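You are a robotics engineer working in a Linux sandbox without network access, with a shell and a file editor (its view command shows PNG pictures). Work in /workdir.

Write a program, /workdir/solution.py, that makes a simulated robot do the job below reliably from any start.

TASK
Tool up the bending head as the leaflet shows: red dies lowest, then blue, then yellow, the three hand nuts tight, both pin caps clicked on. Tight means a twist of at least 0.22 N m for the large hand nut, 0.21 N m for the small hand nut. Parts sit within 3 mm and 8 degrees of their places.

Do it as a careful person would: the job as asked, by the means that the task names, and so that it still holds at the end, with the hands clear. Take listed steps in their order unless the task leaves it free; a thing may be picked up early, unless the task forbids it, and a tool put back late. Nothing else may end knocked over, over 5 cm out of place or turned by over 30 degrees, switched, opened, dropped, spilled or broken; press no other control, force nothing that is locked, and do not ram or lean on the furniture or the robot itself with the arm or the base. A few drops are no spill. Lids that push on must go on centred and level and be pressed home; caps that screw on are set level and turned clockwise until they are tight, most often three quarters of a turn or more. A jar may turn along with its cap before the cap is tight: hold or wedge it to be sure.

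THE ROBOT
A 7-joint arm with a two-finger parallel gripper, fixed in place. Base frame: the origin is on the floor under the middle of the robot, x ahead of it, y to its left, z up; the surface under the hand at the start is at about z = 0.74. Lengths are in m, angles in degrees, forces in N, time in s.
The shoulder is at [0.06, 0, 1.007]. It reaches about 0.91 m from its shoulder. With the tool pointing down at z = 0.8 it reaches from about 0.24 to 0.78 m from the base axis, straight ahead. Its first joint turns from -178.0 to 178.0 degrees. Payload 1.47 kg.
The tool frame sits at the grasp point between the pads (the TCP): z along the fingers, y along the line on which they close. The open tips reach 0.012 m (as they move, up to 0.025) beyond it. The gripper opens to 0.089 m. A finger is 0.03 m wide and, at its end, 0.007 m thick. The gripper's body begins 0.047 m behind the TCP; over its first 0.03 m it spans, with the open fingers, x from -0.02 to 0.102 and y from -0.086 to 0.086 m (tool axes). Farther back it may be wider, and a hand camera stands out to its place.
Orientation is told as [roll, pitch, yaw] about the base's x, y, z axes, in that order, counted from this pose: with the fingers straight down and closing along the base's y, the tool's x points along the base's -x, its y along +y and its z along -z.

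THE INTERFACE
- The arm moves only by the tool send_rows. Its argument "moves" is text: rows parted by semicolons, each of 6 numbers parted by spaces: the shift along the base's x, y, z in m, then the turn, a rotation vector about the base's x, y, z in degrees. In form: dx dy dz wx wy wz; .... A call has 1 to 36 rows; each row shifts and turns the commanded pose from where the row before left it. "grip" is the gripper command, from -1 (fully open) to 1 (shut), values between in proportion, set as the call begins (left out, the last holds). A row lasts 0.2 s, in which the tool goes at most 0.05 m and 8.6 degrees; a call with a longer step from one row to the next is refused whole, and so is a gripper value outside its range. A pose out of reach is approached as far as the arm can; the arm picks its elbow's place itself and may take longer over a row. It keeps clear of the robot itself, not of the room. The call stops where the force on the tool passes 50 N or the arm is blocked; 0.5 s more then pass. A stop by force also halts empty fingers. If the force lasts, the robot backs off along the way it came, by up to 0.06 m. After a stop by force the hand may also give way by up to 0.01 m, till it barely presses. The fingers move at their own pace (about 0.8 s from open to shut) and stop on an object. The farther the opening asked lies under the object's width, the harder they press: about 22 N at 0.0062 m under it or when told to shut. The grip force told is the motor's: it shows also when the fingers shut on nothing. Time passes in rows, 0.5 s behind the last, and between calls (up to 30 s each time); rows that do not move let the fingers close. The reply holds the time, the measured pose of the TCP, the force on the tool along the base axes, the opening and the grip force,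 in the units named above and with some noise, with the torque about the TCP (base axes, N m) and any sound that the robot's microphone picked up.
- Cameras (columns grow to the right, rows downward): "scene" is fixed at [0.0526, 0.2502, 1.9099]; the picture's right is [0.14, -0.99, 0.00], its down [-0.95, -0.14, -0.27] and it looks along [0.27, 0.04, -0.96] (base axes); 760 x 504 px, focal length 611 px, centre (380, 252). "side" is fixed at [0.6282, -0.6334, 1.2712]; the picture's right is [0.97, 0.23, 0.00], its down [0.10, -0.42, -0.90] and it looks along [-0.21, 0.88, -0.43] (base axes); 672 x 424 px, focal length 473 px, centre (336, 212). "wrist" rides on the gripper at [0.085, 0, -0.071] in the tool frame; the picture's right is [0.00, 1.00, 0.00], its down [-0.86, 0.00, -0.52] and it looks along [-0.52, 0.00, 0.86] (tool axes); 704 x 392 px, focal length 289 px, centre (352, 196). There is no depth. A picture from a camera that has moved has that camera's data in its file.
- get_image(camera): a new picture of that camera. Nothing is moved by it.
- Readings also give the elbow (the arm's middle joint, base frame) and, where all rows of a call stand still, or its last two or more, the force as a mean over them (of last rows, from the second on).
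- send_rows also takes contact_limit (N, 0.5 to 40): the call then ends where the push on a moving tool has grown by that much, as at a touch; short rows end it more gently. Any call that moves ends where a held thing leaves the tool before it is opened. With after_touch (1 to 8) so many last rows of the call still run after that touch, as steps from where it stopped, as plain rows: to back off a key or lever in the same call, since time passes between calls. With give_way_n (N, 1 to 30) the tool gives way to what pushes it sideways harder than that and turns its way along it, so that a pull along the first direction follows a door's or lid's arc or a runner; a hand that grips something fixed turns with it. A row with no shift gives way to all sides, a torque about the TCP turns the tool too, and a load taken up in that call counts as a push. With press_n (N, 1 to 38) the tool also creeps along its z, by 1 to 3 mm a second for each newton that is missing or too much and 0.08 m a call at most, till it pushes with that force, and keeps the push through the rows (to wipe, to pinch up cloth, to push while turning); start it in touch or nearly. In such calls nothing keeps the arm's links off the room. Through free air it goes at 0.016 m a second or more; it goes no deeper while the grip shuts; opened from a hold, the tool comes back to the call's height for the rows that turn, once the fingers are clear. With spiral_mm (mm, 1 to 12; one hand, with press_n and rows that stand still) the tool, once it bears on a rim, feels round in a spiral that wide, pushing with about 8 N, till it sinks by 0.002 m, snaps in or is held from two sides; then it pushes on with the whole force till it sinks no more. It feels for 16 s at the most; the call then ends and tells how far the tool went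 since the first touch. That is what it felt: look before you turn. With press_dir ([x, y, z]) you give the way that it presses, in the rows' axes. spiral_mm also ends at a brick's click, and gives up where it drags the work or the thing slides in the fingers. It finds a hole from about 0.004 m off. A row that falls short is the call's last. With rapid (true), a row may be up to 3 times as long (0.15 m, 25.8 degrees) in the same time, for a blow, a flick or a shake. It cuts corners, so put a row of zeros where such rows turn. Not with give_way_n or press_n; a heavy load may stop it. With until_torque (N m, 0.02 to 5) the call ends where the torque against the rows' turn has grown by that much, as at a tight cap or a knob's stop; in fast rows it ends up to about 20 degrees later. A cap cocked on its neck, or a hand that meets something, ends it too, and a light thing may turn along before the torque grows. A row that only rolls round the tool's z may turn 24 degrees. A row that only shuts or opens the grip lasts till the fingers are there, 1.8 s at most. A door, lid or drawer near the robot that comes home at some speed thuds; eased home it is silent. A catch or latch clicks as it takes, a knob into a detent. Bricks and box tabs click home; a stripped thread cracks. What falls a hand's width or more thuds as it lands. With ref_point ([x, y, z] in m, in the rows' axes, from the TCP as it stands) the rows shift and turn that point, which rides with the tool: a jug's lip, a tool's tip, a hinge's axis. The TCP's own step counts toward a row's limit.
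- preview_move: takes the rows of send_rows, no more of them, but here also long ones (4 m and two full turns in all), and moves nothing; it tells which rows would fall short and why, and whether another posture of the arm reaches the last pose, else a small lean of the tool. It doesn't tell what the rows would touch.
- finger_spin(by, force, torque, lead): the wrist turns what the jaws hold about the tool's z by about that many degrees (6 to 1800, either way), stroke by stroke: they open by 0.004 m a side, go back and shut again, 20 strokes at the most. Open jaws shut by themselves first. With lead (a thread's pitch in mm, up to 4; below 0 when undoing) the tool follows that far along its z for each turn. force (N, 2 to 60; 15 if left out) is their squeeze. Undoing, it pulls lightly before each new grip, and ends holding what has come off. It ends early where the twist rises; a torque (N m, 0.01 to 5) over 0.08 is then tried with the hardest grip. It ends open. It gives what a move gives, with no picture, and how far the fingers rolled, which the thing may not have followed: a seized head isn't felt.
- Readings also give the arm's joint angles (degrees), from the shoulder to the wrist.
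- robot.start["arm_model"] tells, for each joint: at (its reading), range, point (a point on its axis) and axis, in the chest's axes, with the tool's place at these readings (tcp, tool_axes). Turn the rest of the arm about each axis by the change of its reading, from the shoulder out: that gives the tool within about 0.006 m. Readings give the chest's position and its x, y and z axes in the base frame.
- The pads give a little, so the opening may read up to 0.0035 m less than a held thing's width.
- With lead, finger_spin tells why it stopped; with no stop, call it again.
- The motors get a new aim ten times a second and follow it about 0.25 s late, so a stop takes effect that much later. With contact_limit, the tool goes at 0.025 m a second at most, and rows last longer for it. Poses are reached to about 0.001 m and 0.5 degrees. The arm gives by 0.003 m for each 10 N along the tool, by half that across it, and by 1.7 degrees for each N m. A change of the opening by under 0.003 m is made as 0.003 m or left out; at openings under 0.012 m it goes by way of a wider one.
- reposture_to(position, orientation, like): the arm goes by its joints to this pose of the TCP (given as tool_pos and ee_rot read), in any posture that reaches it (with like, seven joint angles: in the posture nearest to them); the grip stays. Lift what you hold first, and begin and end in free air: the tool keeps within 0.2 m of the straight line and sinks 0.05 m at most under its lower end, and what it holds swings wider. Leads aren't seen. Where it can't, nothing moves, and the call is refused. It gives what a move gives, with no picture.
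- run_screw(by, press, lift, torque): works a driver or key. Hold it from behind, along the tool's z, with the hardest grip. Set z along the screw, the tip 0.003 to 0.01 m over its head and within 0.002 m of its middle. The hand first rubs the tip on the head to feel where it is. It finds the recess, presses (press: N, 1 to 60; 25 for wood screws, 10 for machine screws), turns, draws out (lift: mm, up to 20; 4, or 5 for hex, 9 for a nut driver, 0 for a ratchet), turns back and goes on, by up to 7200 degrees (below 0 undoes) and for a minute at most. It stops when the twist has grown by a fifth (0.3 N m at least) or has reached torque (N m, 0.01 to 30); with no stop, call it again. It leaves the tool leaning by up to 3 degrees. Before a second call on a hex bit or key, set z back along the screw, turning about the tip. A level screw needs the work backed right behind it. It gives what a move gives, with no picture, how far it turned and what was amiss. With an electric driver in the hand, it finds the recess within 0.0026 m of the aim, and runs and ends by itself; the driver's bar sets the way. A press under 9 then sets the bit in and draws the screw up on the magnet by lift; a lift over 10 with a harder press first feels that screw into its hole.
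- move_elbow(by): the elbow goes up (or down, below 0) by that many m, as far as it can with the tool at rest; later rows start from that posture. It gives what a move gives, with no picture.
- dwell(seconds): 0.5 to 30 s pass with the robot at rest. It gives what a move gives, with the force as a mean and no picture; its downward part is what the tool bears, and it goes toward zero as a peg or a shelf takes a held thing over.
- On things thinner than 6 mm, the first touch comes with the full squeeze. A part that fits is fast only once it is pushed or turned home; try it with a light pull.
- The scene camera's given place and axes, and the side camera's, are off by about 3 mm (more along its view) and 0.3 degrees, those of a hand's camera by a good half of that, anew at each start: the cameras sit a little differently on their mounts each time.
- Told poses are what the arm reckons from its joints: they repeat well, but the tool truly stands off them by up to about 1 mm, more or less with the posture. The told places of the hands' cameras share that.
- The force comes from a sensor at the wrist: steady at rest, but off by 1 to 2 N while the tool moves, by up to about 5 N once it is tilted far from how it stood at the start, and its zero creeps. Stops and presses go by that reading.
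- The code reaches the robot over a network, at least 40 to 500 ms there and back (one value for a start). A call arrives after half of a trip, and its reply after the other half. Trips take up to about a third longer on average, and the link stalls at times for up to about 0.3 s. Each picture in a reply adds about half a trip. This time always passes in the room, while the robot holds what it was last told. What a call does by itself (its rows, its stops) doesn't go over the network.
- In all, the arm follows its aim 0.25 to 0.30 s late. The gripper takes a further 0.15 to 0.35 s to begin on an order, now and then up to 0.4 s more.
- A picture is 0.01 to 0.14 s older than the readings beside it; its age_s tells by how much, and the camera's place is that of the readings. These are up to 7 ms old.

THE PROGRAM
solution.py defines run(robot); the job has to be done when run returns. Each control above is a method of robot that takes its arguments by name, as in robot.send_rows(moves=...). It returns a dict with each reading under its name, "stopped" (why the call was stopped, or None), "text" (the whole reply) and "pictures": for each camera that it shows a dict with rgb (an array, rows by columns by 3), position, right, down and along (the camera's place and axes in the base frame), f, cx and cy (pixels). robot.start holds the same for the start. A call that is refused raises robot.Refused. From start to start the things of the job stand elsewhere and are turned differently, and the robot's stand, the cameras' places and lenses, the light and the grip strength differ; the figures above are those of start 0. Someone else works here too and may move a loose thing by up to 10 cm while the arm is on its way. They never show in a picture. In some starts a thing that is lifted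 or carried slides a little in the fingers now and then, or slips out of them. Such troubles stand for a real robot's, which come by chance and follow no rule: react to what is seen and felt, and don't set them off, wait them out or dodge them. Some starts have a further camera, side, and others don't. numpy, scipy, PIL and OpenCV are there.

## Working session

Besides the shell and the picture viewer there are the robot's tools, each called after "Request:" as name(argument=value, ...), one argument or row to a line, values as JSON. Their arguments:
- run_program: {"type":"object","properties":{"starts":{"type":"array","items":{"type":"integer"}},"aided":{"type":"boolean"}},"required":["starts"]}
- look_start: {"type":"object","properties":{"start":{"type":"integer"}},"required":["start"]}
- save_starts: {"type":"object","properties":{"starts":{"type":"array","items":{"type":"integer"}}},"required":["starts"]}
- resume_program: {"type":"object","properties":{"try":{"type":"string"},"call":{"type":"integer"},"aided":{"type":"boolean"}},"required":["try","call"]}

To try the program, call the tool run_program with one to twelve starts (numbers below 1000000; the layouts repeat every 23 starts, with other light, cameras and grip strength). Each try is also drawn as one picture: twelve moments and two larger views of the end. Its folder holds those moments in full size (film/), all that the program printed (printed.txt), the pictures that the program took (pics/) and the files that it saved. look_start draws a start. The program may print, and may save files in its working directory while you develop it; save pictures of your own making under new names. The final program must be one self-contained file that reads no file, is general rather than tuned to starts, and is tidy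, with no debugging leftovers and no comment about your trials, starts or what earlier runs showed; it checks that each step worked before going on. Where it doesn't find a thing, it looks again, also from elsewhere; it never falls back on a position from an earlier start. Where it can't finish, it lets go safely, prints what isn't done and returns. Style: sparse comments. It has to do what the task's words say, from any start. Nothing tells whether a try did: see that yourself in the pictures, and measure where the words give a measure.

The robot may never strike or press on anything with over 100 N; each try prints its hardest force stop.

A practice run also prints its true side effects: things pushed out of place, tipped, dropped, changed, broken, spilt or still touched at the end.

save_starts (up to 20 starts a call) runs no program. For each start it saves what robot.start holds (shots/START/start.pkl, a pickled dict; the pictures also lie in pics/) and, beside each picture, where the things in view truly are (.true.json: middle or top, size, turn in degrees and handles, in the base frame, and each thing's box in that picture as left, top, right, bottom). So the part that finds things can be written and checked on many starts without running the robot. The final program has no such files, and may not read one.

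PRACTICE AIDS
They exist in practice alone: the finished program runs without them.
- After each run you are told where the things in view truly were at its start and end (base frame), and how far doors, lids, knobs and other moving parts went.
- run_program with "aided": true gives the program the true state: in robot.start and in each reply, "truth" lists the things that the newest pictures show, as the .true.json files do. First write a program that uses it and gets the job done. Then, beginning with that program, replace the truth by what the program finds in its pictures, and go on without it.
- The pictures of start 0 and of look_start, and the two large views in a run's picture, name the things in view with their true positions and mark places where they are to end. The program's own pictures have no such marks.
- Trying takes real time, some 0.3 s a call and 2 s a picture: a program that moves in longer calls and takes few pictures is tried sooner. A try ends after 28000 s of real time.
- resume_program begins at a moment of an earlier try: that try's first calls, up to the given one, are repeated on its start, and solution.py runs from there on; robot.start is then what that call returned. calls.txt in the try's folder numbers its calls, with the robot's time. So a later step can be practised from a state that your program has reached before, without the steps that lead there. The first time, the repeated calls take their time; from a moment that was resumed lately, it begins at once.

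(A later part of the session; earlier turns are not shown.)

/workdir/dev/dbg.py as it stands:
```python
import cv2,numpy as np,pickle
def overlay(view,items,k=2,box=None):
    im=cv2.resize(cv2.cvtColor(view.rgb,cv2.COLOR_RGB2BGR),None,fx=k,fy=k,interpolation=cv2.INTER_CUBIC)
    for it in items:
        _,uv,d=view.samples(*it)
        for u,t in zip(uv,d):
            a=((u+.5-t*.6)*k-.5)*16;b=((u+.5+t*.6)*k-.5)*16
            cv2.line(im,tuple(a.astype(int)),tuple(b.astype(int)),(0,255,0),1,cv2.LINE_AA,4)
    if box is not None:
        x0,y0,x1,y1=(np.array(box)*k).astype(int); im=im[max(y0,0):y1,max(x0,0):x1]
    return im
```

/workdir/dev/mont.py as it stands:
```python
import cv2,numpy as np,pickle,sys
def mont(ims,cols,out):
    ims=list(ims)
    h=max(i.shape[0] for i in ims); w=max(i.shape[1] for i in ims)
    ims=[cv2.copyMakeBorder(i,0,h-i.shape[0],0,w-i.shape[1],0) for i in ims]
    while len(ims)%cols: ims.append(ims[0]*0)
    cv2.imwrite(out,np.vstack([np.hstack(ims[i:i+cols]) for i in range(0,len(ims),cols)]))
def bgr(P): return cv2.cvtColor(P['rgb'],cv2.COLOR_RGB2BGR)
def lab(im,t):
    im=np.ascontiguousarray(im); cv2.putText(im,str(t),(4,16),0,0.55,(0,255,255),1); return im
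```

```bash
cd /workdir && cat src/e_parts.py src/f_bench.py
```

```text
# ---------------------------------------------------------------- grips and seats

Grip = collections.namedtuple("Grip", "pose width cost direct")
Step = collections.namedtuple("Step", "kind seat rim top catch", defaults=[0.0])
TIGHT = {"small hand nut": 0.21, "large hand nut": 0.22}
THREAD_TURNS = 6


def sides(kind):
    """Ways to take a part: middle, headings, width, top, depth, play along the pads, and if it can be fitted so."""
    around, askew = range(0, 360, 30), [a for a in range(0, 360, 20) if a % 60]
    h = THICKNESS.get(kind.split()[0])
    if "bend" in kind:
        return [((0, 4), (90, 270), 56, h, 15, 0, True), ((0, 0), (115, 135, 295, 315), 56, h, 24, 0, False),
                ((-5, 8), (0, 180), 72, h, 19, 0, False)]
    if "clamp" in kind:
        return [((18.5, 0), (0, 180), 42, h, 15, 0, True), ((7, 0), (90, 270), 46, h, 18, 0, False)]
    if "wiper" in kind:
        return [((0, -5), (0, 180), 32, h, 15, 8, True), ((-14.5, -14), (90, 270), 71, h, 17, 0, False)]
    if "pressure" in kind:
        return [((0, 5), (0, 180), 32, h, 14, 30, True)]
    return {"tie bar": [((x, 0), (0, 180), 28, 16, 10, 25, True) for x in (-9, 9)],
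            "drive pin": [((0, 0), around, 18, 107.5, 17, 0, True)],
            "pin cap": [((0, 0), around, 18, 18, 12, 0, True)],
            "small hand nut": [((0, 0), around[::2], 26, 26.5, 11, 0, True), ((0, 0), askew, 28, 26.5, 11, 0, False)],
            "large hand nut": [((0, 0), around[::2], 37, 26.5, 11, 0, True), ((0, 0), askew, 40, 26.5, 11, 0, False)]}[kind]


@functools.cache
def grips(kind):
    """Tool poses in the part's frame, the plainest first. Leaning ones serve to fetch a part to a better place."""
    found = []
    for (x, y), headings, width, top, depth, play, direct in sides(kind):
        rolls = (0, 7, -7, 14, -14, 21, -21, 28, -28) if play or "clamp" in kind else (0,)
        pitches = (0, 8, -8, 16, -16, 24, -24, 32, 40, 48, 56)
        for heading, pitch, roll, slide in itertools.product(headings, pitches, rolls, {0, play, -play}):
            up, over = np.abs(np.sin(np.radians([pitch, roll])))
            z = max(top - depth + 10 * up, 2.5 + 15 * up + (width / 2 + 12) * over)
            if z + width / 2 * over - 15 * up > top - 5:
                continue
            pose = (flat(x, y, z, heading) @ shift(slide + 12 * up * np.sign(pitch)) @ down(0, pitch, roll)
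                    @ shift(z=-tip_depth(width)))
            plain = kind == "drive pin" or direct and not (pitch or roll or slide)
            found.append(Grip(pose, width, abs(pitch) + 2.5 * abs(roll) + 0.6 * abs(slide) + 50 * (not plain), plain))
    return sorted(found, key=lambda grip: grip.cost)


def leaflet_steps():
    """The parts in order with their seats on the head.

    A part meets its guide at rim and is free above top; a snap or a thread catches it that far over its seat.
    """
    def stack(die, place, rim, top):
        floors = PLATE + np.cumsum([0, *THICKNESS.values()])
        return [Step(f"{colour} {die} die", shift(*place, z), rim, top) for colour, z in zip(THICKNESS, floors)]

    return [*stack("bend", SPINDLE, 131.5, 145),
            Step("drive pin", shift(*DRIVE_HOLE, STACK - 86.5), STACK, STACK),
            *stack("clamp", SLOT, 120.5, 121),
            *stack("wiper", SQUARE_POST, 117, 128),
            *stack("pressure", np.mean(PINS, 0), 132.5, 134),
            *[Step("pin cap", shift(*pin, STACK), 132.5, 134, 2.5) for pin in PINS],
            Step("small hand nut", shift(*SQUARE_POST, STACK), 127.5, 128, 8),
            Step("tie bar", flat(*np.array(TIE_POST) / 2, STACK, bearing(TIE_POST)), 131.5, 145),
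            *[Step("large hand nut", shift(*post, BAR_TOP), 144.5, 145, 9.5) for post in (SPINDLE, TIE_POST)]]


def gap(points, things):
    """How near the points come to any of the things."""
    least = 100.0
    for thing in things:
        near = points[np.hypot(*(points[:, :2] - thing.middle[:2]).T) < thing.shape.radius + 65]
        if len(near):
            least = min(least, thing.distance(near).min())
    return least


def overlap(a, b):
    return any(one.distance(np.r_[other.middle[:2], one.pose[2, 3] + 6][None])[0] < min(other.shape.radius, 12) - 3
               for one, other in ((a, b), (b, a)))


# ---------------------------------------------------------------- looking and moving

class Setback(Exception):
    """Something went wrong that a fresh try at the step may put right."""


class Failure(Exception):
    """The job cannot go on."""


class Bench:
    """What is known of the bench, and moves that keep clear of it."""

    def __init__(self, robot):
        self.robot, self.arm = robot, Arm(robot)
        self.solve = self.arm.kinematics.solve
        self.lens, self.table = np.eye(4), 740.0
        self.head = None
        self.fixed, self.fitted, self.loose = [], [], []
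        self.column = Thing("column", shift(*SHOULDER[:2], 700))
        self.wanted = {step.kind for step in leaflet_steps()}
        self.held = None
        self.ground = np.zeros((0, 2))

    def view(self, camera="wrist"):
        picture = self.robot.get_image(camera=camera)["pictures"][camera]
        if camera != "wrist":
            return View(picture)
        view = View(picture, self.arm.opening)
        view.pose = view.pose @ self.lens
        return view

    def obstacles(self, but=None):
        loose = [thing for thing in self.loose if thing is not but]
        stands = [Thing("stand", shift(z=-5) @ thing.pose) for thing in self.loose if thing.kind == "drive pin"]
        return [self.column, *self.fixed, *self.fitted, *loose, *stands]

    def clearance(self, T, opening, things):
        hand = apply(T, hand_points(round(opening)))
        return min(gap(hand, things), hand[:, 2].min() - self.table + 1.5)

    def posture(self, T):
        """The joint angles for this pose, if it is in reach with the forearm clear of tall things."""
        joints = self.solve(T)
        if joints is not None and gap(self.arm.kinematics.forearm(joints), self.fixed + self.fitted) > 58:
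            return joints
        return None

    def headroom(self, T, things):
        """How far to raise this pose so that the hand and its load pass over everything."""
        points = apply(T, hand_points(round(self.arm.opening)))
        if self.held:
            points = np.vstack([points, apply(T @ self.held.pose, self.held.shape.hull)])
        lift = max(0.0, self.table + 60 - points[:, 2].min())
        while lift < 330 and gap(points + (0, 0, lift), things) < 14:
            lift += 10
        return lift

    def within_reach(self, polar):
        for _ in range(20):
            if self.solve(from_polar(polar), 180) is not None:
                break
            polar = polar + np.eye(6)[1] * 6 * np.sign(480 - polar[1])
        return from_polar(polar)

    def travel(self, goal):
        """Swing round the shoulder to the goal, as high as the things on the way call for."""
        arm = self.arm
        a, b = to_polar(arm.aim), to_polar(goal)
        b[0] = a[0] + wrap(b[0] - a[0])
        a[3] = wrap(a[3] + arm.joints[6]) - arm.joints[6]
        n = int(max(np.abs(b - a) / (3, 30, 60, 7, 7, 7))) + 1
        way = np.linspace(a, b, n + 1)
        tall = [thing for thing in self.obstacles() if thing.shape.middle[2] > 25 or thing in self.fitted]
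        tall.remove(self.column)
        needs = way[:, 2] + [self.headroom(from_polar(p), tall) for p in way]
        needs = np.max(needs - 20 * np.maximum(np.abs(np.arange(n + 1)[:, None] - np.arange(n + 1)) - 1, 0), 1)
        way[:, 2] = np.minimum(np.maximum.accumulate(needs), np.maximum.accumulate(needs[::-1])[::-1])
        path = spaced([arm.aim, *map(self.within_reach, way), goal], 36)
        if not arm.follow(path + [goal] * 2):
            raise Setback("the move was stopped: " + str(arm.reply["stopped"]))
        arm.settle()

    def lookout(self, target, distance, heading, pitch):
        """The tool pose whose camera looks at the target."""
        T = down(heading, pitch)
        return shift(*(target - apply(T @ LENS, (0, -0.08 * distance, distance)))) @ T

    def look_over(self, target, distance):
        """A view of the target from above, or from as near to above as the arm gets."""
        side = bearing(target[:2] - SHOULDER[:2])
        for farther, pitch in itertools.product((0, 60, 120), (31, 20, 42, 8, 54, -5, 66)):
            T = self.lookout(target, distance + farther, side, pitch)
            if self.posture(T) is not None and self.clearance(T, self.arm.opening, self.obstacles()) > 30:
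                self.travel(T)
                return self.view()
        return None

    def find_head(self):
        arm = self.arm
        side = to_polar(arm.aim)[0]
        for swing in (0, 45, -45, 85, -85):
            T = from_polar(np.array([side + swing, 470, 1130, 0, 0, -25]))
            if not arm.jump(T, self.solve(T)):
                raise Failure("the arm was stopped on its way to look")
            views = [self.view(camera) for camera in ("scene", "wrist")]
            plans = [Plan(view, view.on_plane(view.centre, self.table + 25), 750) for view in views]
            heads = [head for plan in plans for head in plan.find("head", self.table)]
            self.head = max(heads, key=lambda head: head.score, default=None)
            if self.head and self.head.score > 0.45:
                self.fixed = [self.head]
                self.find_leaflet(plans)
                return
        raise Failure("the bending head was not found")

    def find_leaflet(self, plans):
        leaflets = [thing for thing in self.fixed if thing.kind == "leaflet"]
        leaflets += [thing for plan in plans for thing in plan.find("leaflet", self.table) if thing.score > 0.4]
        self.fixed = [self.head, *sorted(leaflets, key=lambda thing: -thing.score)[:1]]

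    def calibrate(self):
        """Fit the head and the hand camera's mount together, from views all round."""
        head = self.head
        view = self.look_over(apply(head.pose, (0, 60, 0)), 400)
        if view:
            plan = Plan(view, apply(head.pose, (0, 100, 25)), 400)
            head.pose = max(plan.find("head", self.table) + [Thing("head", head.pose, 0.3)], key=lambda t: t.score).pose
            self.find_leaflet([plan])
        views = []
        for heading, pitch in ((90, 28), (140, -12), (185, 0), (150, 25), (90, 0), (35, 22), (-5, 0)):
            T = self.lookout(apply(head.pose, (5, 0, 90)), 215, yaw_of(head.pose) + heading, pitch)
            if self.posture(T) is not None and self.clearance(T, self.arm.opening, self.fixed) > 12:
                self.travel(T)
                views.append(self.view())
        head.pose, share, step = align(head.shape, head.pose, views, (8, 8, 8, 0, 0, 2), (12, 8, 5, 3, 2, 1.5, 1.5),
                                       lens_freedom=(2, 2, 3, 0.3, 0.3, 0.3))
        if len(views) < 3 or share < 0.5:
            raise Failure("the bending head could not be measured")
        self.lens, self.table = nudge(np.eye(4), step), head.pose[2, 3]
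        self.ground = apply(head.pose, head.shape.corners[0])[:, :2]

    def may_lie(self, thing):
        x, y, _ = apply(inv(self.head.pose), thing.middle)
        return (abs(x) < 700 and abs(y) < 420 and gap(thing.middle[None], [self.column]) > 50
                and not any(overlap(thing, other) for other in self.fixed))

    def take_in(self, view, centre, reach):
        """Bring the list of loose things up to date from a view; returns those that it shows."""
        plan = Plan(view, np.r_[centre[:2], self.table + 25], reach)
        screens = self.fixed + self.fitted
        seen = []
        for kind in sorted(self.wanted):
            floor, count = self.table + 5 * (kind == "drive pin"), 3 + 2 * (SHAPES[kind].probes[0][0] == "dark")
            seen += [thing for thing in plan.find(kind, floor, count, screens) if thing.score > 0.5 and self.may_lie(thing)]
        unseen = [thing for thing in self.loose if not plan.shows(thing, screens + self.loose)]
        self.loose = []
        for thing in sorted(seen + unseen, key=lambda t: -t.score - 0.004 * t.shape.radius + 0.2 * (t in unseen)):
            stands = [other for other in self.obstacles() if other.kind == "stand" and thing.kind != "drive pin"]
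            if not any(overlap(thing, other) for other in self.loose + stands):
                self.loose.append(thing)
        return [thing for thing in self.loose if thing in seen]

    def survey(self, kind=None):
        """Look over the whole bench, or until a thing of this kind shows."""
        places = [(-380, 100), (-380, -130), (0, -190), (380, -130), (380, 100), (0, 130)]
        for place in places:
            target = apply(self.head.pose, (*place, 0))
            view = self.look_over(target, 340)
            if view:
                self.take_in(view, target, 340)
            if any(thing.kind == kind for thing in self.loose):
                return

    def locate(self, kind):
        if not any(thing.kind == kind for thing in self.loose):
            self.survey(kind)
        if not any(thing.kind == kind for thing in self.loose):
            self.take_in(self.view("scene"), self.head.middle, 700)
        found = [thing for thing in self.loose if thing.kind == kind]
        if not found:
            raise Setback(f"the {kind} was not found")
        return max(found, key=lambda thing: thing.score)
```

```bash
cd /workdir && cat src/g_job.py; cat dev/wrap.py; cat mk.sh lg.sh
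```

```text
# ---------------------------------------------------------------- the job

RELEASE = 6.0
STANDOFF = 70.0


class Job(Bench):
    def __init__(self, robot):
        super().__init__(robot)
        self.steps = leaflet_steps()
        self.width = 0.0

    def fitting(self, step, hold, width):
        """For a part held so: its goal and how far above that the hand must let go, or None if it can't be done."""
        folds, options = min(SHAPES[step.kind].folds, 12), []
        for k in range(folds):
            goal = self.head.pose @ step.seat @ turn(z=360 * k / folds)
            end = goal @ inv(hold)
            options.append((abs(wrap(to_polar(end)[3])), goal, end))
        for _, goal, end in sorted(options, key=lambda option: option[0]):
            if self.posture(end) is None or self.posture(shift(z=step.top + 15 - step.seat[2, 3]) @ end) is None:
                continue
            for short in range(0, 38 if step.seat[2, 3] < 100 else 1, 2):
                if self.clearance(shift(z=short) @ end, width + RELEASE, [self.head, *self.fitted]) > 1:
                    return goal, short
        return None

    def choose_grip(self, thing, step):
        """The best grip that has room, with the opening to come in with."""
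        things, best = self.obstacles(but=thing), (np.inf, None, None)
        for grip in grips(thing.kind):
            if grip.cost >= best[0]:
                break
            T = thing.pose @ grip.pose
            joints = self.posture(T)
            if joints is None or self.posture(self.lifted(T, thing)) is None:
                continue
            cost = grip.cost + 0.03 * abs(joints[6]) + 0.02 * np.linalg.norm(between(self.arm.aim, T)[3:])
            if cost >= best[0]:
                continue
            room, spare = max((min(3, *(self.clearance(T @ shift(z=-back), grip.width + spare, things)
                                        for back in (0, 20, 45))), spare) for spare in (12, 7))
            if room < 1.5:
                continue
            cost += 4 * (3 - room) + 12 - spare
            if grip.direct:
                fitting = step and self.fitting(step, inv(grip.pose), grip.width)
                if not fitting and thing.kind == "drive pin":
                    continue
                cost += 0.3 * fitting[1] if fitting else 50
                grip = grip._replace(direct=bool(fitting))
            if cost < best[0]:
                best = cost, grip, grip.width + spare
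        return best[1:]

    @staticmethod
    def lifted(T, thing):
        return shift(z=45 if thing.kind == "drive pin" else 15) @ T

    def pick(self, thing, step):
        """Look at the thing from close by and lift it; returns the grip taken."""
        arm, seen_from = self.arm, None
        for _ in range(4):
            grip, opening = self.choose_grip(thing, step)
            if grip:
                T = thing.pose @ grip.pose
                standoff = T @ shift(z=-STANDOFF)
                if seen_from is not None and np.linalg.norm(between(seen_from, standoff)) < 25:
                    break
                if self.solve(standoff) is None:
                    standoff = self.within_reach(to_polar(standoff))
                arm.grip(opening)
                self.travel(standoff)
                view, seen_from = self.view(), T @ shift(z=-STANDOFF)
            elif seen_from is None:
                view, seen_from = self.look_over(thing.middle, 200), arm.aim
            else:
                return None
            self.loose.remove(thing)
            seen = [other for other in self.take_in(view, thing.middle, 200) if other.kind == thing.kind] if view else []
            if not seen:
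                raise Setback(f"the {thing.kind} is not where it was")
            thing = min(seen, key=lambda other: np.linalg.norm(other.middle - thing.middle) - 200 * other.score)
        else:
            raise Setback(f"the {thing.kind} keeps changing its place")
        if abs(arm.opening - opening) > 3:
            arm.grip(opening)
        if not (arm.line(T @ shift(z=-38)) and arm.feel(T, 6)):
            arm.line(standoff)
            raise Setback(f"the hand touched something on its way to the {thing.kind}")
        arm.grip(0)
        if abs(arm.opening - grip.width) > (2.5 if grip.direct else 9):
            arm.grip(opening)
            arm.line(standoff)
            raise Setback(f"the {thing.kind} was not gripped")
        self.loose.remove(thing)
        self.ground = np.vstack([self.ground, thing.middle[:2]])
        hold = inv(arm.pose) @ thing.pose
        hold[1, 3] = inv(grip.pose)[1, 3]
        self.held, self.width = Thing(thing.kind, hold), arm.opening
        if thing.kind == "drive pin":
            self.fixed.append(Thing("stand", shift(z=-5) @ thing.pose))
        arm.line(self.lifted(arm.aim, thing), 8)
        self.check_hold()
        return grip

    def check_hold(self):
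        if self.arm.opening < self.width - 8:
            raise Setback(f"the {self.held.kind} slipped out of the hand")

    def free_places(self, near):
        """Places among those where things have lain, so surely on the bench, the nearest and roomiest first."""
        known = np.vstack([self.ground, *(thing.middle[:2] for thing in self.loose)])
        outline = cv2.convexHull(known.astype(np.float32))
        places, things = [], self.obstacles()
        for x, y in itertools.product(range(-480, 481, 20), range(-280, 241, 20)):
            place = apply(self.head.pose, (x, y, 0))
            radius = np.linalg.norm(place[:2] - SHOULDER[:2])
            if 330 < radius < 670 and cv2.pointPolygonTest(outline, tuple(place[:2]), True) > 25:
                room = min(gap(place[None] + (0, 0, 5), things), 65)
                places.append((np.linalg.norm(place - near) - 12 * room, place))
        return [place for _, place in sorted(places, key=lambda item: item[0])]

    def set_down(self, step):
        """Put the held part down at a free place from which it can be taken up properly."""
        arm, held = self.arm, self.held
        now = arm.aim @ held.pose
        things = self.obstacles()
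        for place, swing in itertools.product(self.free_places(now[:3, 3])[:60], (0, 30, -30, 60, -60, 90, -90, 135, -135)):
            thing = Thing(held.kind, shift(*place) @ turn(z=yaw_of(now) + swing) @ shift(*-held.shape.middle[:2]))
            T = thing.pose @ inv(held.pose)
            if (gap(apply(thing.pose, held.shape.hull), things) < 16 or self.solve(T, 125) is None
                    or self.posture(shift(z=60) @ T) is None
                    or min(gap(apply(T @ shift(z=-back), hand_points(round(self.width + 12))), things) for back in (0, 40)) < 10):
                continue
            grip = step and self.choose_grip(thing, step)[0]
            if not step or grip and grip.direct:
                break
        else:
            raise Failure(f"there is no room to put down the {held.kind}")
        self.travel(shift(z=60) @ T)
        self.check_hold()
        arm.line(shift(z=14) @ T)
        arm.feel(shift(z=-1) @ T, 4, 2.5)
        self.let_go(10)
        arm.line(arm.aim @ shift(z=-45), 15)
        self.loose.append(thing)

    def let_go(self, spare=RELEASE):
        self.arm.grip(self.width + spare)
        self.held = None

    def take(self, step):
        """Take the step's part, first moving it or a neighbour if it can't be taken properly where it lies."""
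        for _ in range(4):
            thing = self.locate(step.kind)
            grip = self.pick(thing, step)
            if grip and grip.direct:
                return
            if grip:
                self.set_down(step)
                continue
            others = [other for other in self.loose if other.kind not in (step.kind, "drive pin")]
            other = min(others, key=lambda t: np.linalg.norm(t.middle - thing.middle) - t.shape.radius, default=None)
            if not (other and np.linalg.norm(other.middle - thing.middle) < 120 and self.pick(other, None)):
                break
            self.set_down(None)
        raise Setback(f"the {step.kind} cannot be gripped")

    def measure_hold(self):
        """See how the part lies in the fingers, where it may have swung or slid; returns the change."""
        held, tool = self.held, self.arm.pose
        view, expected, found = self.view(), tool @ held.pose, []
        spin = 2 * (held.shape.folds < 360)
        pads = tool @ shift(z=tip_depth(self.width) - 10)
        for swing, slide in itertools.product((0, 8, -8, 16, -16, 24, -24), (0, 5, 10)):
            T = pads @ shift(z=slide) @ turn(y=swing) @ inv(pads) @ expected
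            found.append(align(held.shape, T, [view], (2, 2, 2, 3, 3, spin), (10, 6, 3, 2, 1.5, 1.5))[:2])
            T, share = max(found, key=lambda fit: fit[1])
            if share > 0.64:
                break
        if np.linalg.norm(between(expected, T)[3:5]) < 1.3:
            level = nudge(T, np.r_[0, 0, 0, between(T, expected)[3:5], 0])
            T, share, _ = align(held.shape, level, [view], (1, 1, 1, 0, 0, spin), (2, 1.5, 1.5))
        held.pose, held.score = inv(tool) @ T, share
        return between(expected, T)

    def lower(self, step, end, short):
        """Feed the part down its guide, feeling round for the way in where it catches; True once it is down."""
        arm, seat = self.arm, step.seat[2, 3]
        rim, low = step.rim - seat, short if short else -1.0
        for radius in (0.9, 1.4, 2.0, 1.2, None):
            heights = [(arm.aim - end)[2, 3]]
            while heights[-1] > low:
                slow = rim - 4 < heights[-1] < rim + 5 or heights[-1] < 4
                heights.append(max(low, heights[-1] - (1.5 if slow else 4.5)))
            done = arm.follow([shift(z=z) @ end for z in heights[1:]], contact_limit=5)
            self.check_hold()
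            left = (arm.pose - end)[2, 3]
            if done or left < max(short, step.catch) + 1.8:
                return True
            if radius is None:
                return False
            pressed = shift(z=left - 1.2) @ end
            turns = [(radius * min(1, (k + 4) / 12), np.radians(40 * k)) for k in range(19)]
            arm.follow([pressed, *(shift(r * np.cos(a), r * np.sin(a)) @ pressed for r, a in turns), pressed])

    def bring(self, step):
        """Hold the part just over its guide; returns the tool's pose at the seat and how far short to stop."""
        for _ in range(2):
            fitting = self.fitting(step, self.held.pose, self.width)
            if not fitting:
                break
            goal, short = fitting
            self.travel(shift(z=step.top + 15 - step.seat[2, 3]) @ goal @ inv(self.held.pose))
            self.check_hold()
            change = self.measure_hold()
            if self.held.score < 0.5:
                break
            if np.linalg.norm(change) < 3:
                end = goal @ inv(self.held.pose)
                self.arm.line(shift(z=step.top + 4 - step.seat[2, 3]) @ end)
                return end, short
        raise Setback(f"the {step.kind} has shifted in the hand")

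    def withdraw(self):
        hand = apply(self.arm.aim, hand_points(round(self.arm.opening)))
        self.arm.line(shift(z=max(5, self.table + 170 - hand[:, 2].min())) @ self.arm.aim, 15)

    def inspect(self, step):
        """Where the part sits on its guide, seen from above; None if it doesn't show there."""
        goal, shape = self.head.pose @ step.seat, SHAPES[step.kind]
        self.travel(shift(*apply(goal, shape.middle)[:2], self.table + 215) @ down(heading_of(self.arm.aim)) @ shift(-50))
        view, screens, found = self.view(), [self.head, *self.fitted], []
        yaws = range(0, 60, 12) if shape.folds == 6 else (0, -6, 6) if "bend" in step.kind else (0,)
        for height in np.arange(0, step.rim - step.seat[2, 3] + 3, 5):
            for yaw in yaws:
                T, share, _ = align(shape, goal @ flat(0, 0, height, yaw), [view], (1, 1, 2, 0, 0, 4 * (shape.folds < 360)),
                                    (6, 4, 2, 1.5, 1.5), screens)
                found.append(Thing(step.kind, T, share))
            best = max(found, key=lambda thing: thing.score)
            if best.score > 0.85:
                break
        return best if best.score > 0.55 else None

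    def seated(self, step, thing):
        folds = SHAPES[step.kind].folds
        off = between(self.head.pose @ step.seat, thing.pose)
        return np.hypot(*off[:2]) < 2.5 and abs(off[2]) < 2.5 and (folds > 2 or abs(wrap(off[5], 360 / folds)) < 7)

    def square_up(self, step):
        """Pinch a bend die's tab so that its hole lies over the one in the plate."""
        arm = self.arm
        tab = self.head.pose @ step.seat @ shift(-10, 45, THICKNESS[step.kind.split()[0]])
        for depth in (13, 10, 7, 5):
            T = tab @ shift(z=tip_depth(36) - depth) @ down(90)
            if self.clearance(T, 47, [self.head]) > 1.5:
                break
        arm.grip(47)
        self.travel(shift(z=self.table + 190 - T[2, 3]) @ T)
        arm.line(shift(z=25) @ T, 15)
        arm.feel(T, 5, 3)
        arm.grip(0)
        arm.grip(43)
        self.withdraw()

    def click_on(self, step, end, clicks):
        """Press a cap home, first in the grip and then, if need be, with the finger tips."""
        arm = self.arm
        arm.feel(shift(z=-6) @ end, 28, 1.5)
        self.let_go()
        self.withdraw()
        if arm.clicks == clicks:
            top = self.head.pose @ step.seat @ shift(z=18 + tip_depth(0)) @ down(heading_of(inv(self.head.pose) @ arm.aim))
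            arm.grip(0)
            self.travel(shift(z=20) @ top)
            arm.feel(shift(z=-12) @ top, 34, 2)
            self.withdraw()

    def start_thread(self, step, end):
        """Give the nut a third of a turn and try it with a light pull; True if the thread has taken it."""
        arm, hold = self.arm, self.held.pose
        nut = shift(z=(arm.pose - end)[2, 3] - 0.3) @ end @ hold
        arm.follow([nut @ flat(0, 0, -a / 240, -a) @ inv(hold) for a in np.arange(7.5, 121, 7.5)])
        return not arm.feel(shift(z=4) @ arm.aim, 4, 1)

    def screw_down(self, step):
        arm, seat = self.arm, self.head.pose @ step.seat
        self.let_go(9)
        T = shift(*seat[:2, 3], arm.pose[2, 3]) @ down(heading_of(arm.aim))
        arm.follow([T @ turn(z=-a) for a in range(0, 121, 8)])
        for _ in range(4):
            if not arm.spin(360 * THREAD_TURNS / 2 + 60, step.catch / THREAD_TURNS, 0.3):
                break
        twist = self.tighten()
        self.withdraw()
        if twist < 1.2 * TIGHT[step.kind]:
            raise Setback(f"the {step.kind} is not tight")

    def tighten(self):
        """Turn the nut on in small steps, well past the twist asked for; returns the twist reached."""
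        arm = self.arm
        zero = arm.twist
        arm.grip(0)
        self.width, twists = arm.opening, [0.0]
        while len(twists) < 14 and min(twists[-2:]) < 0.34 and arm.opening < self.width + 1.4:
            arm.follow([arm.aim @ turn(z=1 if twists[-1] > 0.4 else 2)] * 2)
            twists.append(arm.twist - zero)
        self.let_go(9)
        return max(map(min, twists, twists[1:]))

    def put_on(self, step):
        """Set the held part on its guide and let go of it there."""
        clicks = self.arm.clicks
        for _ in range(4):
            end, short = self.bring(step)
            if self.lower(step, end, short) and (step.kind not in TIGHT or self.start_thread(step, end)):
                break
            self.arm.line(shift(z=step.top + 15 - step.seat[2, 3]) @ end, 8)
        else:
            raise Setback(f"the {step.kind} does not go on")
        if step.kind in TIGHT:
            self.screw_down(step)
        elif step.kind == "pin cap":
            self.click_on(step, end, clicks)
        else:
            self.let_go()
            self.withdraw()

    def fit(self, step):
        self.take(step)
        self.put_on(step)
        thing = self.inspect(step)
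        for _ in range(3):
            if not thing or "bend" not in step.kind or abs(between(self.head.pose, thing.pose)[5]) < 0.8:
                break
            self.square_up(step)
            thing = self.inspect(step)
        if not thing or not self.seated(step, thing):
            raise Failure(f"the {step.kind} is not on its seat")
        self.fitted.append(thing)

    def recover(self, step):
        if self.held and self.arm.opening < self.width - 8:
            self.held = None
        if self.held:
            self.set_down(step)

    def prepare(self):
        self.arm.grip(FULL_OPENING)
        self.find_head()
        self.calibrate()
        self.survey()

    def do(self, step):
        for _ in range(6):
            try:
                self.fit(step)
                self.wanted = {later.kind for later in self.steps[len(self.fitted):]}
                return
            except Setback as setback:
                print(f"Trying again: {setback}.")
                self.recover(step)
        raise Failure(f"the {step.kind} could not be fitted")


import sys,pickle,time,traceback; sys.path.insert(0,'/workdir/dev')
from dbg import overlay
np.set_printoptions(precision=2,suppress=True,linewidth=200)
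class Proxy:
    def __init__(s,r): s.r=r; s.n=0; s.start=r.start; s.Refused=r.Refused; s.log=open('log.txt','w',buffering=1); s.job=None; s.pics=[]
    def __getattr__(s,name):
        f=getattr(s.r,name)
        def call(**k):
            s.n+=1; r=f(**k)
            if 'tool_pos' in r:
                p=np.array(r['tool_pos'])*1000; j=s.job
                if j is not None and j.head is not None: p=apply(inv(j.head.pose),p)
                extra=[l for l in r['text'].split('\n') if l and not l.startswith(('time','tool_pos','ee_rot','ft_force','torque','gripper_width','grasp_force','joint','elbow','chest','mean force'))]; extra=[e.replace(': the force on the tool changed by as much as was asked; the commanded pose now lies on the row\'s line, as far along as the tool got',' touch') for e in extra]
                print(s.n,'%.1f'%r['time'],name if name!='send_rows' else sys._getframe(3).f_code.co_name,k.get('moves','').count(';')+1,{a:round(float(b),2) for a,b in k.items() if a not in('moves','like','position','orientation')} or '',p.round(1),'F',r['ft_force'],'M',r['torque'],'w',round(r['gripper_width']*1000,1),r['grasp_force'],'q',np.round(r['joint angles']).astype(int),extra or '',file=s.log)
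            elif 'pictures' in r:
                print(s.n,name,k,file=s.log)
            return r
        return call
def say(*a): print('   #',*a,file=PX.log)
def hd(j,T): return apply(inv(j.head.pose),T[:3,3]).round(2)
class Dev(Job):
    def travel(s,goal):
        st=s.arm.settle; s.arm.settle=lambda:(np.abs(between(s.arm.pose,s.arm.aim)[:3]).max()>.9 and say('off',between(s.arm.pose,s.arm.aim)),st())
        try: super().travel(goal)
        finally: del s.arm.settle
    def view(s,camera='wrist'):
        v=super().view(camera); s.last=v
        PX.pics.append((PX.n,camera,cv2.imencode('.png',v.rgb)[1],v.pose,v.f,v.centre,s.arm.opening,s.arm.pose,s.held and (s.held.kind,s.held.pose))); return v
    def snap(s,things,tag,screens=()):
        v=s.last; im=overlay(v,[(t.shape,t.pose,[o for o in screens if o is not t]) for t in things],1.3)
        for t in things: cv2.putText(im,'%s %.2f'%(''.join(w[0] for w in t.kind.split()),t.score),tuple(np.clip(v.project(t.middle)*1.3+(12,0),-999,9999).astype(int).tolist()),0,.45,(0,255,255),1)
        cv2.imwrite('%04d_%s.jpg'%(PX.n,tag.replace(' ','_')),im)
    def take_in(s,view,centre,reach):
        t=time.time(); r=super().take_in(view,centre,reach); s.snap(r,'look'); say('look %.1fs'%(time.time()-t),[(''.join(w[0] for w in t.kind.split()),round(float(t.score),2)) for t in r],'known',len(s.loose)); return r
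    def calibrate(s):
        h=s.head.pose; super().calibrate(); say('head',s.head.pose[:3,3],yaw_of(s.head.pose),between(h,s.head.pose),'lens',between(np.eye(4),s.lens),[(t.kind,round(float(t.score),2)) for t in s.fixed]); s.last.pose=s.last.pose@s.lens; s.snap(s.fixed,'calib')
    def choose_grip(s,thing,step):
        t=time.time(); g,o=super().choose_grip(thing,step)
        if sys._getframe(1).f_code.co_name=='pick': say('grip',thing.kind,apply(inv(s.head.pose),thing.middle).round(),g and (to_polar(thing.pose@g.pose).round(),g.cost,g.direct,o),'%.1fs'%(time.time()-t))
        return g,o
    def measure_hold(s):
        c=super().measure_hold(); R=s.arm.pose[:3,:3].T; say('hold',s.held.kind,'change(tool)',R@c[:3],R@c[3:],'%.2f'%s.held.score); s.snap([Thing(s.held.kind,s.arm.pose@s.held.pose,s.held.score)],'hold '+s.held.kind); return c
    def lower(s,step,end,short):
        n=PX.n; r=super().lower(step,end,short); say('lower',step.kind,'end',apply(inv(s.head.pose),end[:3,3]),'short',short,r,'calls',PX.n-n); return r
    def inspect(s,step):
        t=super().inspect(step)
        if not t: say('seat',step.kind,None); s.snap([],'noseat'); return t
        say('seat',step.kind,between(step.seat,inv(s.head.pose)@t.pose),'%.2f'%t.score); s.snap([t],'seat '+step.kind,[s.head,*s.fitted]); return t
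    def tighten(s):
        r=super().tighten(); say('twist',r); return r
    def screw_down(s,step):
        if not globals().get('NOSPIN'): return super().screw_down(step)
        s.let_go(9); s.withdraw()
    def seated(s,step,t): return globals().get('NOSPIN') and step.kind in TIGHT or super().seated(step,t)
    def recover(s,step):
        say('RECOVER',sys.exc_info()[1]); s.dump('r%d'%PX.n); cv2.imwrite('%04d_rec.jpg'%PX.n,s.view().rgb[:,:,::-1]); super().recover(step)
    def dump(s,tag):
        d={k:v for k,v in s.__dict__.items() if k not in('robot','arm','solve','last','steps')}
        enc=lambda v:('T',v.kind,v.pose,v.score) if isinstance(v,Thing) else [enc(x) for x in v] if isinstance(v,list) else v
        a={k:v for k,v in s.arm.__dict__.items() if k not in('robot','kinematics','reply')}
        pickle.dump(({k:enc(v) for k,v in d.items()},a,{k:v for k,v in PX.start0.items() if k!='pictures'},PX.n),open('state_%s.pkl'%tag,'wb')); say('STATE',tag,'call',PX.n)
def revive(robot,path):
    d,a,st,n=pickle.load(open(path,'rb')); PX.start=PX.start0=st; PX.n=n; j=Dev(PX); j.arm.__dict__.update(a)
    if not a: j.arm.rest(); j.arm.aim=j.arm.pose
    dec=lambda v:Thing(*v[1:]) if isinstance(v,tuple) and v[0]=='T' else [dec(x) for x in v] if isinstance(v,list) else v
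    j.__dict__.update({k:dec(v) for k,v in d.items()}); j.head=j.fixed[0]; return j
def run(robot):
    global PX
    PX=Proxy(robot); PX.start0=robot.start; t0=time.time()
    try:
        if RESUME: PX.job=j=revive(robot,RESUME)
        else: PX.job=j=Dev(PX); j.prepare()
        while len(j.fitted)<min(UNTIL,len(j.steps)):
            j.dump(len(j.fitted)); j.do(j.steps[len(j.fitted)])
        j.dump(len(j.fitted))
        if 'extra' in globals(): extra(j)
        print('fitted',len(j.fitted))
    except Exception: print(traceback.format_exc()[-900:])
    finally: pickle.dump(PX.pics,open('pics.pkl','wb')); print('calls',PX.n,'real %.0f s'%(time.time()-t0))
#!/bin/bash
# usage: mk.sh UNTIL [RESUME] [extra.py]
cd /workdir; cat src/*.py dev/wrap.py $3 > solution.py
echo "UNTIL=$1; RESUME='$2'; NOSPIN=${NOSPIN:-0}" >> solution.py
python3 -c "import ast;ast.parse(open('solution.py').read())"
#!/bin/bash
# lg.sh RUN [from-pattern] [to-pattern]
f=$(ls -d /workdir/runs/$1*|head -1)/log.txt
sed -n "/${2:-.}/,/${3:-ZZZZ}/p" $f | grep -v "# look \|get_image" | sed 's/q \[[^]]*\]//' | cut -c1-${W:-300}
```

View /workdir/start0/pics/000_side.png

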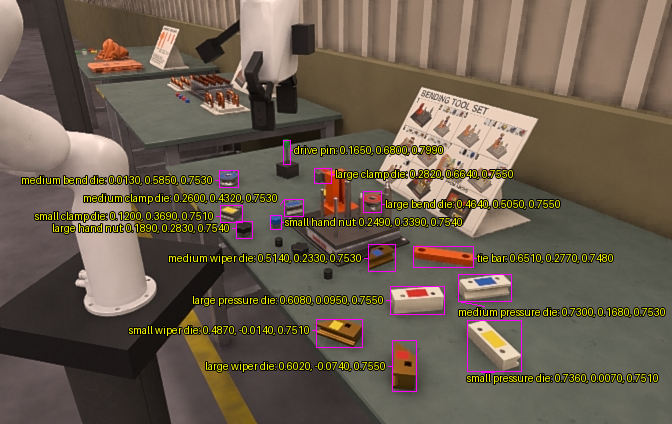

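```bash
cd /workdir && ls; ls runs; ls runs/016_start4 | head -50; cat dev/plan.py dev/data.py dev/dbg.py dev/m.py; ls shots | head -50
```

```text
dev
lg.sh
mk.sh
pics
runs
shots
solution.py
src
start0
tmp
003_start0
004_start0
005_start0
006_start0
007_start0
008_start0
009_start0
010_start0
011_start0
012_start0
013_start0
014_start0
015_start1
015_start2
015_start3
015_start4
016_start4
0035_look.jpg
0043_look.jpg
0045_look.jpg
0047_look.jpg
0049_look.jpg
0051_look.jpg
0053_look.jpg
0054_look.jpg
0057_look.jpg
0059_look.jpg
0061_look.jpg
0063_look.jpg
0065_look.jpg
0067_look.jpg
0068_look.jpg
0071_look.jpg
0073_look.jpg
0075_look.jpg
0077_look.jpg
0079_look.jpg
0081_look.jpg
0082_look.jpg
0085_look.jpg
0087_look.jpg
0089_look.jpg
0091_look.jpg
0093_look.jpg
0095_look.jpg
0096_look.jpg
0100_look.jpg
0107_look.jpg
0114_look.jpg
0122_look.jpg
0125_look.jpg
0133_hold_yellow_bend_die.jpg
0140_look.jpg
calls.txt
film
film.png
log.txt
pics
pics.pkl
printed.txt
solution.py
state_0.pkl
import sys,os; sys.path.insert(0,'/workdir/dev')
from data import *
g=load(sorted(os.listdir('/workdir/src'))); globals().update(g)
D=pickle.load(open('/workdir/tmp/det.pkl','rb'))
for s in map(int,sys.argv[1:]):
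    st=start(s); j=Job(type('R',(),dict(start=st))); d=[Thing(*x) for x in D[s] if x[0]!='stand']
    if not d or d[0].kind!='head': print(s,'no head'); continue
    j.head=d[0]; j.fixed=d[:2]; TP=truth_poses(truth(s),g)
    j.loose=[Thing(k,T) for k,T in TP.items()]
    for t in sorted(d,key=lambda t:-t.score):
        if t.kind in('pin cap','large hand nut') and t.score>.8 and j.may_lie(t) and not any(overlap(t,o) or np.linalg.norm(t.middle-o.middle)<25 for o in j.obstacles()): j.loose.append(t)
    j.ground=np.array([t.middle[:2] for t in j.loose]); line=''; t0=time.time()
    for step in j.steps:
        c=[t for t in j.loose if t.kind==step.kind]; nm=''.join(w[0] for w in step.kind.split())
        if c:
            t=c[0]; grip,o=j.choose_grip(t,step)
            if not grip:
                line+=' %s:NONE'%nm
                print(nm,apply(inv(j.head.pose),t.middle))
                n=0
                for gr in grips(t.kind):
                    T=t.pose@gr.pose
                    if j.solve(T) is not None and n<8:
                        n+=1; print('   ',gr.cost,to_polar(T).round(),j.posture(T) is not None,j.posture(j.lifted(T,t)) is not None,[(o.kind,round(j.clearance(T,gr.width+7,[o]),1)) for o in j.obstacles(t) if gap(apply(T,hand_points(round(gr.width+7))),[o])<2],j.clearance(T,gr.width+7,[]),gr.direct and j.fitting(step,inv(gr.pose),gr.width) is not None)
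            elif not grip.direct or grip.cost or o-grip.width<10:
                p=to_polar(t.pose@grip.pose); line+=' %s:%s r%.0f c%.0f lean%.0f sp%.0f'%(nm,'D' if grip.direct else 'F',p[1],grip.cost,np.hypot(*p[4:]),o-grip.width)
            if s==0 and grip and grip.direct: line+=' %s short %d'%(nm,j.fitting(step,inv(grip.pose),grip.width)[1])
            j.loose.remove(t)
            if t.kind=='drive pin': j.fixed.append(Thing('stand',t.pose))
        j.fitted.append(Thing(step.kind,j.head.pose@step.seat))
    print(s,line,'%.1fs'%(time.time()-t0))
import sys,json,pickle,numpy as np,cv2,glob,time
sys.path.insert(0,'/workdir/dev')
from mont import *
np.set_printoptions(precision=2,suppress=True,linewidth=200)
def load(files):
    g={}
    exec(compile(''.join(open('/workdir/src/'+f).read() for f in files),'all','exec'),g); return g
SIZES=dict(large='red',medium='blue',small='yellow')
OFF=dict(bend=(0,-7.5),clamp=(-7,0),wiper=(14.5,5),pressure=(0,-5))
def truth_poses(things,g):
    out={}
    for t in things:
        w=t['name'].split(); T=g['flat'](t['centre'][0]*1000,t['centre'][1]*1000,t['foot_top_z'][0]*1000,t['yaw'])
        if w[-1]=='die': out[SIZES[w[0]]+' '+w[1]+' die']=T@g['shift'](*OFF[w[1]])
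        else: out[t['name']]=T
    return out
def start(s): return pickle.load(open(f'/workdir/shots/{s}/start.pkl','rb'))
def truth(s,cam='scene'): return json.load(open(f'/workdir/shots/{s}/pics/000_{cam}.true.json'))['things']
import cv2,numpy as np,pickle
def overlay(view,items,k=2,box=None):
    im=cv2.resize(cv2.cvtColor(view.rgb,cv2.COLOR_RGB2BGR),None,fx=k,fy=k,interpolation=cv2.INTER_CUBIC)
    for it in items:
        _,uv,d=view.samples(*it)
        for u,t in zip(uv,d):
            a=((u+.5-t*.6)*k-.5)*16;b=((u+.5+t*.6)*k-.5)*16
            cv2.line(im,tuple(a.astype(int)),tuple(b.astype(int)),(0,255,0),1,cv2.LINE_AA,4)
    if box is not None:
        x0,y0,x1,y1=(np.array(box)*k).astype(int); im=im[max(y0,0):y1,max(x0,0):x1]
    return im
import sys,cv2,numpy as np
# usage: m.py out cols width [crop x0,y0,x1,y1 fractions] files...
out,cols,w=sys.argv[1],int(sys.argv[2]),int(sys.argv[3]); a=sys.argv[4:]; crop=(0,0,1,1)
if ',' in a[0]: crop=list(map(float,a.pop(0).split(',')))
ims=[]
for f in a:
    im=cv2.imread(f); H,W=im.shape[:2]; im=im[int(crop[1]*H):int(crop[3]*H),int(crop[0]*W):int(crop[2]*W)]
    h=int(im.shape[0]*w/im.shape[1]) if not ims else ims[0].shape[0]
    im=cv2.resize(im,(w,h),interpolation=cv2.INTER_AREA if w<im.shape[1] else cv2.INTER_CUBIC); cv2.putText(im,f[-34:],(3,12),0,.42,(255,255,255),1); ims.append(im)
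while len(ims)%cols: ims.append(ims[0]*0)
cv2.imwrite(out,np.vstack([np.hstack(ims[i:i+cols]) for i in range(0,len(ims),cols)]))
0
1
10
11
12
13
14
15
16
17
18
19
2
20
21
22
3
4
5
6
7
8
9
```

```bash
cd /workdir && W=260 ./lg.sh 015_start2 "STATE 14" "ZZZ" | head -40; echo ....; W=260 ./lg.sh 015_start2 "STATE 0" "STATE 1 " | head -60
```

```text
   # STATE 14 call 310
   # grip pin cap [-99. 117.   8.] (array([ 52., 729., 772.,   8.,   1.,  -8.]), 58.0, False, 30) 0.2s
311 632.6 pick 1 {'grip': 0.32} [  12.4 -125.1  215.5] F [0.2, 0.1, -0.4] M [-0.02, 0.03, -0.03] w 30.0 0.0  
312 636.1 travel 13  [-96.9 105.8 102.1] F [0.5, -0.1, 0.4] M [0.02, 0.09, 0.0] w 30.0 0.0  
   # grip pin cap [-99. 117.   8.] (array([ 52., 729., 772.,   8.,   1.,  -8.]), 58.0, False, 30) 0.2s
314 638.3 line 2  [-97.7 109.8  70. ] F [0.3, 0.2, 0.0] M [-0.02, 0.05, -0.01] w 30.0 0.0  
315 640.5 line 8 {'contact_limit': 6.0} [-99.4 113.4  47.1] F [0.2, 0.4, 0.6] M [-0.06, 0.07, -0.02] w 30.0 0.0  ['stopped in row 8 touch']
316 641.6 line 2  [-97.3 105.5 101. ] F [0.1, 0.0, -0.3] M [0.02, 0.02, -0.01] w 30.0 0.0  
   # RECOVER the hand touched something on its way to the pin cap
   # STATE r316 call 316
   # grip pin cap [-99. 117.   8.] (array([ 52., 729., 772.,   8.,   1.,  -8.]), 58.0, False, 30) 0.3s
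318 643.2 pick 1 {'grip': 0.32} [-97.  105.8 101.4] F [0.2, 0.0, -0.1] M [0.01, 0.03, -0.02] w 30.0 0.1  
319 644.9 travel 5  [-97.  105.8 101.4] F [0.1, 0.3, 0.0] M [-0.03, 0.02, -0.02] w 30.0 0.0  
   # grip pin cap [-99. 117.   8.] (array([ 52., 729., 772.,   8.,   1.,  -8.]), 58.0, False, 30) 0.2s
321 647.0 line 2  [-98.4 110.   70.1] F [0.1, 0.2, 0.5] M [-0.02, 0.03, -0.02] w 30.0 0.1  
322 649.1 line 8 {'contact_limit': 6.0} [-99.2 113.6  46.6] F [3.6, 3.7, -0.9] M [-0.2, 0.28, -0.03] w 30.0 0.1  ['stopped in row 7 touch']
323 650.2 line 2  [-97.  105.4 101.1] F [0.6, 0.0, -0.4] M [0.02, 0.1, 0.0] w 30.0 0.1  
   # RECOVER the hand touched something on its way to the pin cap
   # STATE r323 call 323
   # grip pin cap [-99. 117.   8.] (array([ 52., 729., 772.,   8.,   1.,  -8.]), 58.0, False, 30) 0.2s
325 651.6 pick 1 {'grip': 0.32} [-96.8 105.7 101.6] F [0.3, 0.1, 0.2] M [0.0, 0.06, -0.01] w 30.0 0.1  
326 653.4 travel 5  [-96.8 105.7 101.6] F [0.5, 0.2, 0.0] M [-0.02, 0.08, -0.01] w 30.0 0.0  
   # grip pin cap [-100.  117.    8.] (array([ 52., 729., 772.,   8.,   1.,  -8.]), 58.0, False, 30) 0.3s
328 655.5 line 2  [-98.2 109.7  70.1] F [0.3, 0.3, -0.1] M [-0.03, 0.05, -0.01] w 30.0 0.2  
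329 658.1 line 8 {'contact_limit': 6.0} [-99.1 114.3  34.7] F [4.1, 3.9, -2.4] M [-0.2, 0.27, 0.0] w 30.0 0.1  ['stopped in row 8 touch']
330 659.6 line 3  [-97.2 105.8 104.6] F [0.3, 0.0, 0.2] M [0.0, 0.05, -0.01] w 30.0 0.1  
   # RECOVER the hand touched something on its way to the pin cap
   # STATE r330 call 330
   # grip pin cap [-100.  117.    8.] (array([ 52., 729., 772.,   8.,   1.,  -8.]), 58.0, False, 30) 0.2s
332 661.1 pick 1 {'grip': 0.32} [-97.4 105.7 104.2] F [0.5, -0.1, 0.0] M [0.02, 0.09, -0.01] w 30.0 0.2  
333 662.9 travel 5  [-97.4 105.7 104.2] F [0.3, 0.1, 0.1] M [-0.01, 0.06, -0.01] w 30.0 0.1  
   # off [ 0.6  -0.61 -2.95  0.09 -0.05  0.1 ]
   # grip pin cap [-99. 117.   8.] (array([ 52., 729., 772.,   8.,   1.,  -8.]), 58.0, False, 30) 0.2s
335 665.0 line 2  [-98.2 109.7  70.1] F [0.0, 0.2, 0.3] M [-0.02, 0.0, -0.02] w 30.0 0.0  
336 667.1 line 8 {'contact_limit': 6.0} [-99.6 113.2  46.8] F [1.0, 0.8, 1.3] M [-0.17, 0.21, -0.01] w 30.0 0.1  ['stopped in row 7 touch']
337 668.2 line 2  [-97.5 104.9 100.6] F [0.5, 0.1, -0.7] M [0.0, 0.07, -0.01] w 30.0 0.2  
   # RECOVER the hand touched something on its way to the pin cap
   # STATE r337 call 337
   # grip pin cap [-99. 117.   8.] (array([ 52., 729., 772.,   8.,   1.,  -8.]), 58.0, False, 30) 0.3s
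339 669.7 pick 1 {'grip': 0.32} [-97.6 105.2 101.1] F [0.5, 0.2, -0.3] M [-0.01, 0.09, -0.01] w 30.0 0.0  
....
   # STATE 0 call 32
   # grip red bend die [  27. -143.   15.] (array([ 40., 470., 777., 130.,   0.,  -0.]), 0.0, True, 63) 0.1s
33 72.1 pick 1 {'grip': -0.42} [ -0.6  67.4 235.1] F [0.2, -0.1, -0.1] M [0.05, 0.02, 0.03] w 62.7 0.1  
34 77.8 travel 24  [  30.6 -139.9  106.1] F [0.1, -0.1, 0.1] M [0.01, 0.01, 0.0] w 62.7 0.0  
   # grip red bend die [  27. -143.   15.] (array([ 40., 470., 777., 130.,   0.,  -0.]), 0.0, True, 63) 0.1s
36 79.9 line 2  [  30.6 -139.2   73.6] F [0.3, 0.2, 0.0] M [-0.03, 0.03, 0.0] w 62.7 0.1  
37 82.6 line 8 {'contact_limit': 6.0} [  30.7 -139.7   37.4] F [-0.5, -0.9, 0.5] M [0.06, -0.01, 0.0] w 62.7 0.1  ['stopped in row 8 touch']
38 83.9 line 3  [  30.8 -139.8  106.5] F [0.1, 0.0, 0.0] M [-0.01, 0.02, -0.01] w 62.7 0.0  
   # RECOVER the hand touched something on its way to the red bend die
   # STATE r38 call 38
   # grip red bend die [  27. -143.   15.] (array([ 40., 470., 777., 130.,   0.,  -0.]), 0.0, True, 63) 0.1s
40 85.4 pick 1 {'grip': -0.42} [  30.8 -139.6  106.4] F [-0.2, 0.0, 0.0] M [0.0, -0.03, -0.01] w 62.7 0.1  
41 86.9 travel 4  [  30.6 -139.9  106.5] F [0.3, -0.2, -0.1] M [0.03, 0.05, -0.01] w 62.7 0.2  
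   # grip red bend die [  27. -142.   15.] (array([ 40., 470., 777., 130.,   0.,  -0.]), 0.0, True, 63) 0.1s
43 89.0 line 2  [  30.4 -138.9   74.7] F [0.1, 0.0, 0.2] M [0.0, 0.01, -0.01] w 62.7 0.1  
44 91.3 line 8 {'contact_limit': 6.0} [  30.4 -139.5   37.5] F [-2.1, -1.6, 4.0] M [0.16, -0.03, 0.06] w 62.7 0.1  
45 93.4 pick 1 {'grip': 1.0} [  30.7 -139.8   36.2] F [-0.7, -1.5, 1.7] M [0.17, -0.1, 0.0] w 55.5 28.0  
46 94.6 line 2  [  31.3 -139.6   51.4] F [0.4, -0.4, -5.1] M [0.07, 0.01, -0.02] w 55.5 27.1  
47 100.7 travel 25  [  0.2   4.  195.6] F [0.5, 0.1, -5.0] M [-0.06, 0.08, -0.01] w 55.5 27.6  
   # hold red bend die change(tool) [ 1.13  0.1  -0.36] [-0.    0.   -0.16] 0.99
49 102.0 line 1  [ -0.    3.1 184.3] F [0.2, 0.1, -5.0] M [-0.05, 0.03, 0.0] w 55.5 27.4  
50 107.3 lower 23 {'contact_limit': 5.0} [ 0.1  3.  98.8] F [0.2, 0.0, -4.9] M [0.0, 0.02, -0.01] w 55.5 27.9  
   # lower red bend die end [-0.04  2.81 75.81] short 24 True calls 1
51 109.2 let_go 1 {'grip': -0.39} [-0.   3.  99.6] F [-0.1, -0.3, -0.2] M [0.04, -0.02, -0.01] w 61.5 0.4  
52 111.3 line 7  [ -0.5   3.2 190.9] F [0.2, 0.0, 0.3] M [0.0, 0.03, -0.01] w 61.5 0.1  
53 113.3 travel 6  [  0.  -41.1 214.2] F [0.2, -0.1, 0.5] M [0.02, 0.03, -0.01] w 61.5 0.1  
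   # seat red bend die [-0.11  0.11  0.57  0.    0.    2.61] 0.98
55 115.0 square_up 1 {'grip': -0.06} [  0.1 -41.1 214.1] F [0.0, 0.0, 0.3] M [0.0, 0.0, -0.01] w 47.7 0.1  
56 117.2 travel 7  [-10.1  45.5 189.5] F [0.1, -0.1, 0.0] M [0.0, 0.0, -0.01] w 47.7 0.0  
57 119.2 line 6  [ -9.8  45.6 113.9] F [0.5, -0.1, 0.3] M [0.02, 0.06, -0.01] w 47.7 0.0  
58 121.8 line 9 {'contact_limit': 5.0} [-10.   45.3  89.3] F [0.3, 0.1, 0.3] M [-0.02, 0.04, -0.01] w 47.7 0.0  
59 123.7 square_up 1 {'grip': 1.0} [-10.   45.3  89.6] F [-0.3, 0.6, 2.9] M [0.08, 0.13, 0.02] w 36.0 27.8  
60 125.3 square_up 1 {'grip': 0.03} [-9.8 45.3 89.3] F [0.1, -0.3, 0.3] M [0.05, 0.0, 0.0] w 42.9 0.0  
61 127.5 line 7  [ -9.9  45.  192.5] F [0.6, -0.2, 0.0] M [0.02, 0.09, -0.01] w 42.9 0.0  
62 129.6 travel 7  [  0.1 -41.6 214.1] F [0.2, -0.2, 0.1] M [0.03, 0.03, -0.01] w 42.9 0.0  
   # off [-0.41  0.17  0.93  0.07 -0.21  0.29]
   # seat red bend die [0.2  0.11 0.44 0.   0.   0.08] 0.99
   # STATE 1 call 63
```

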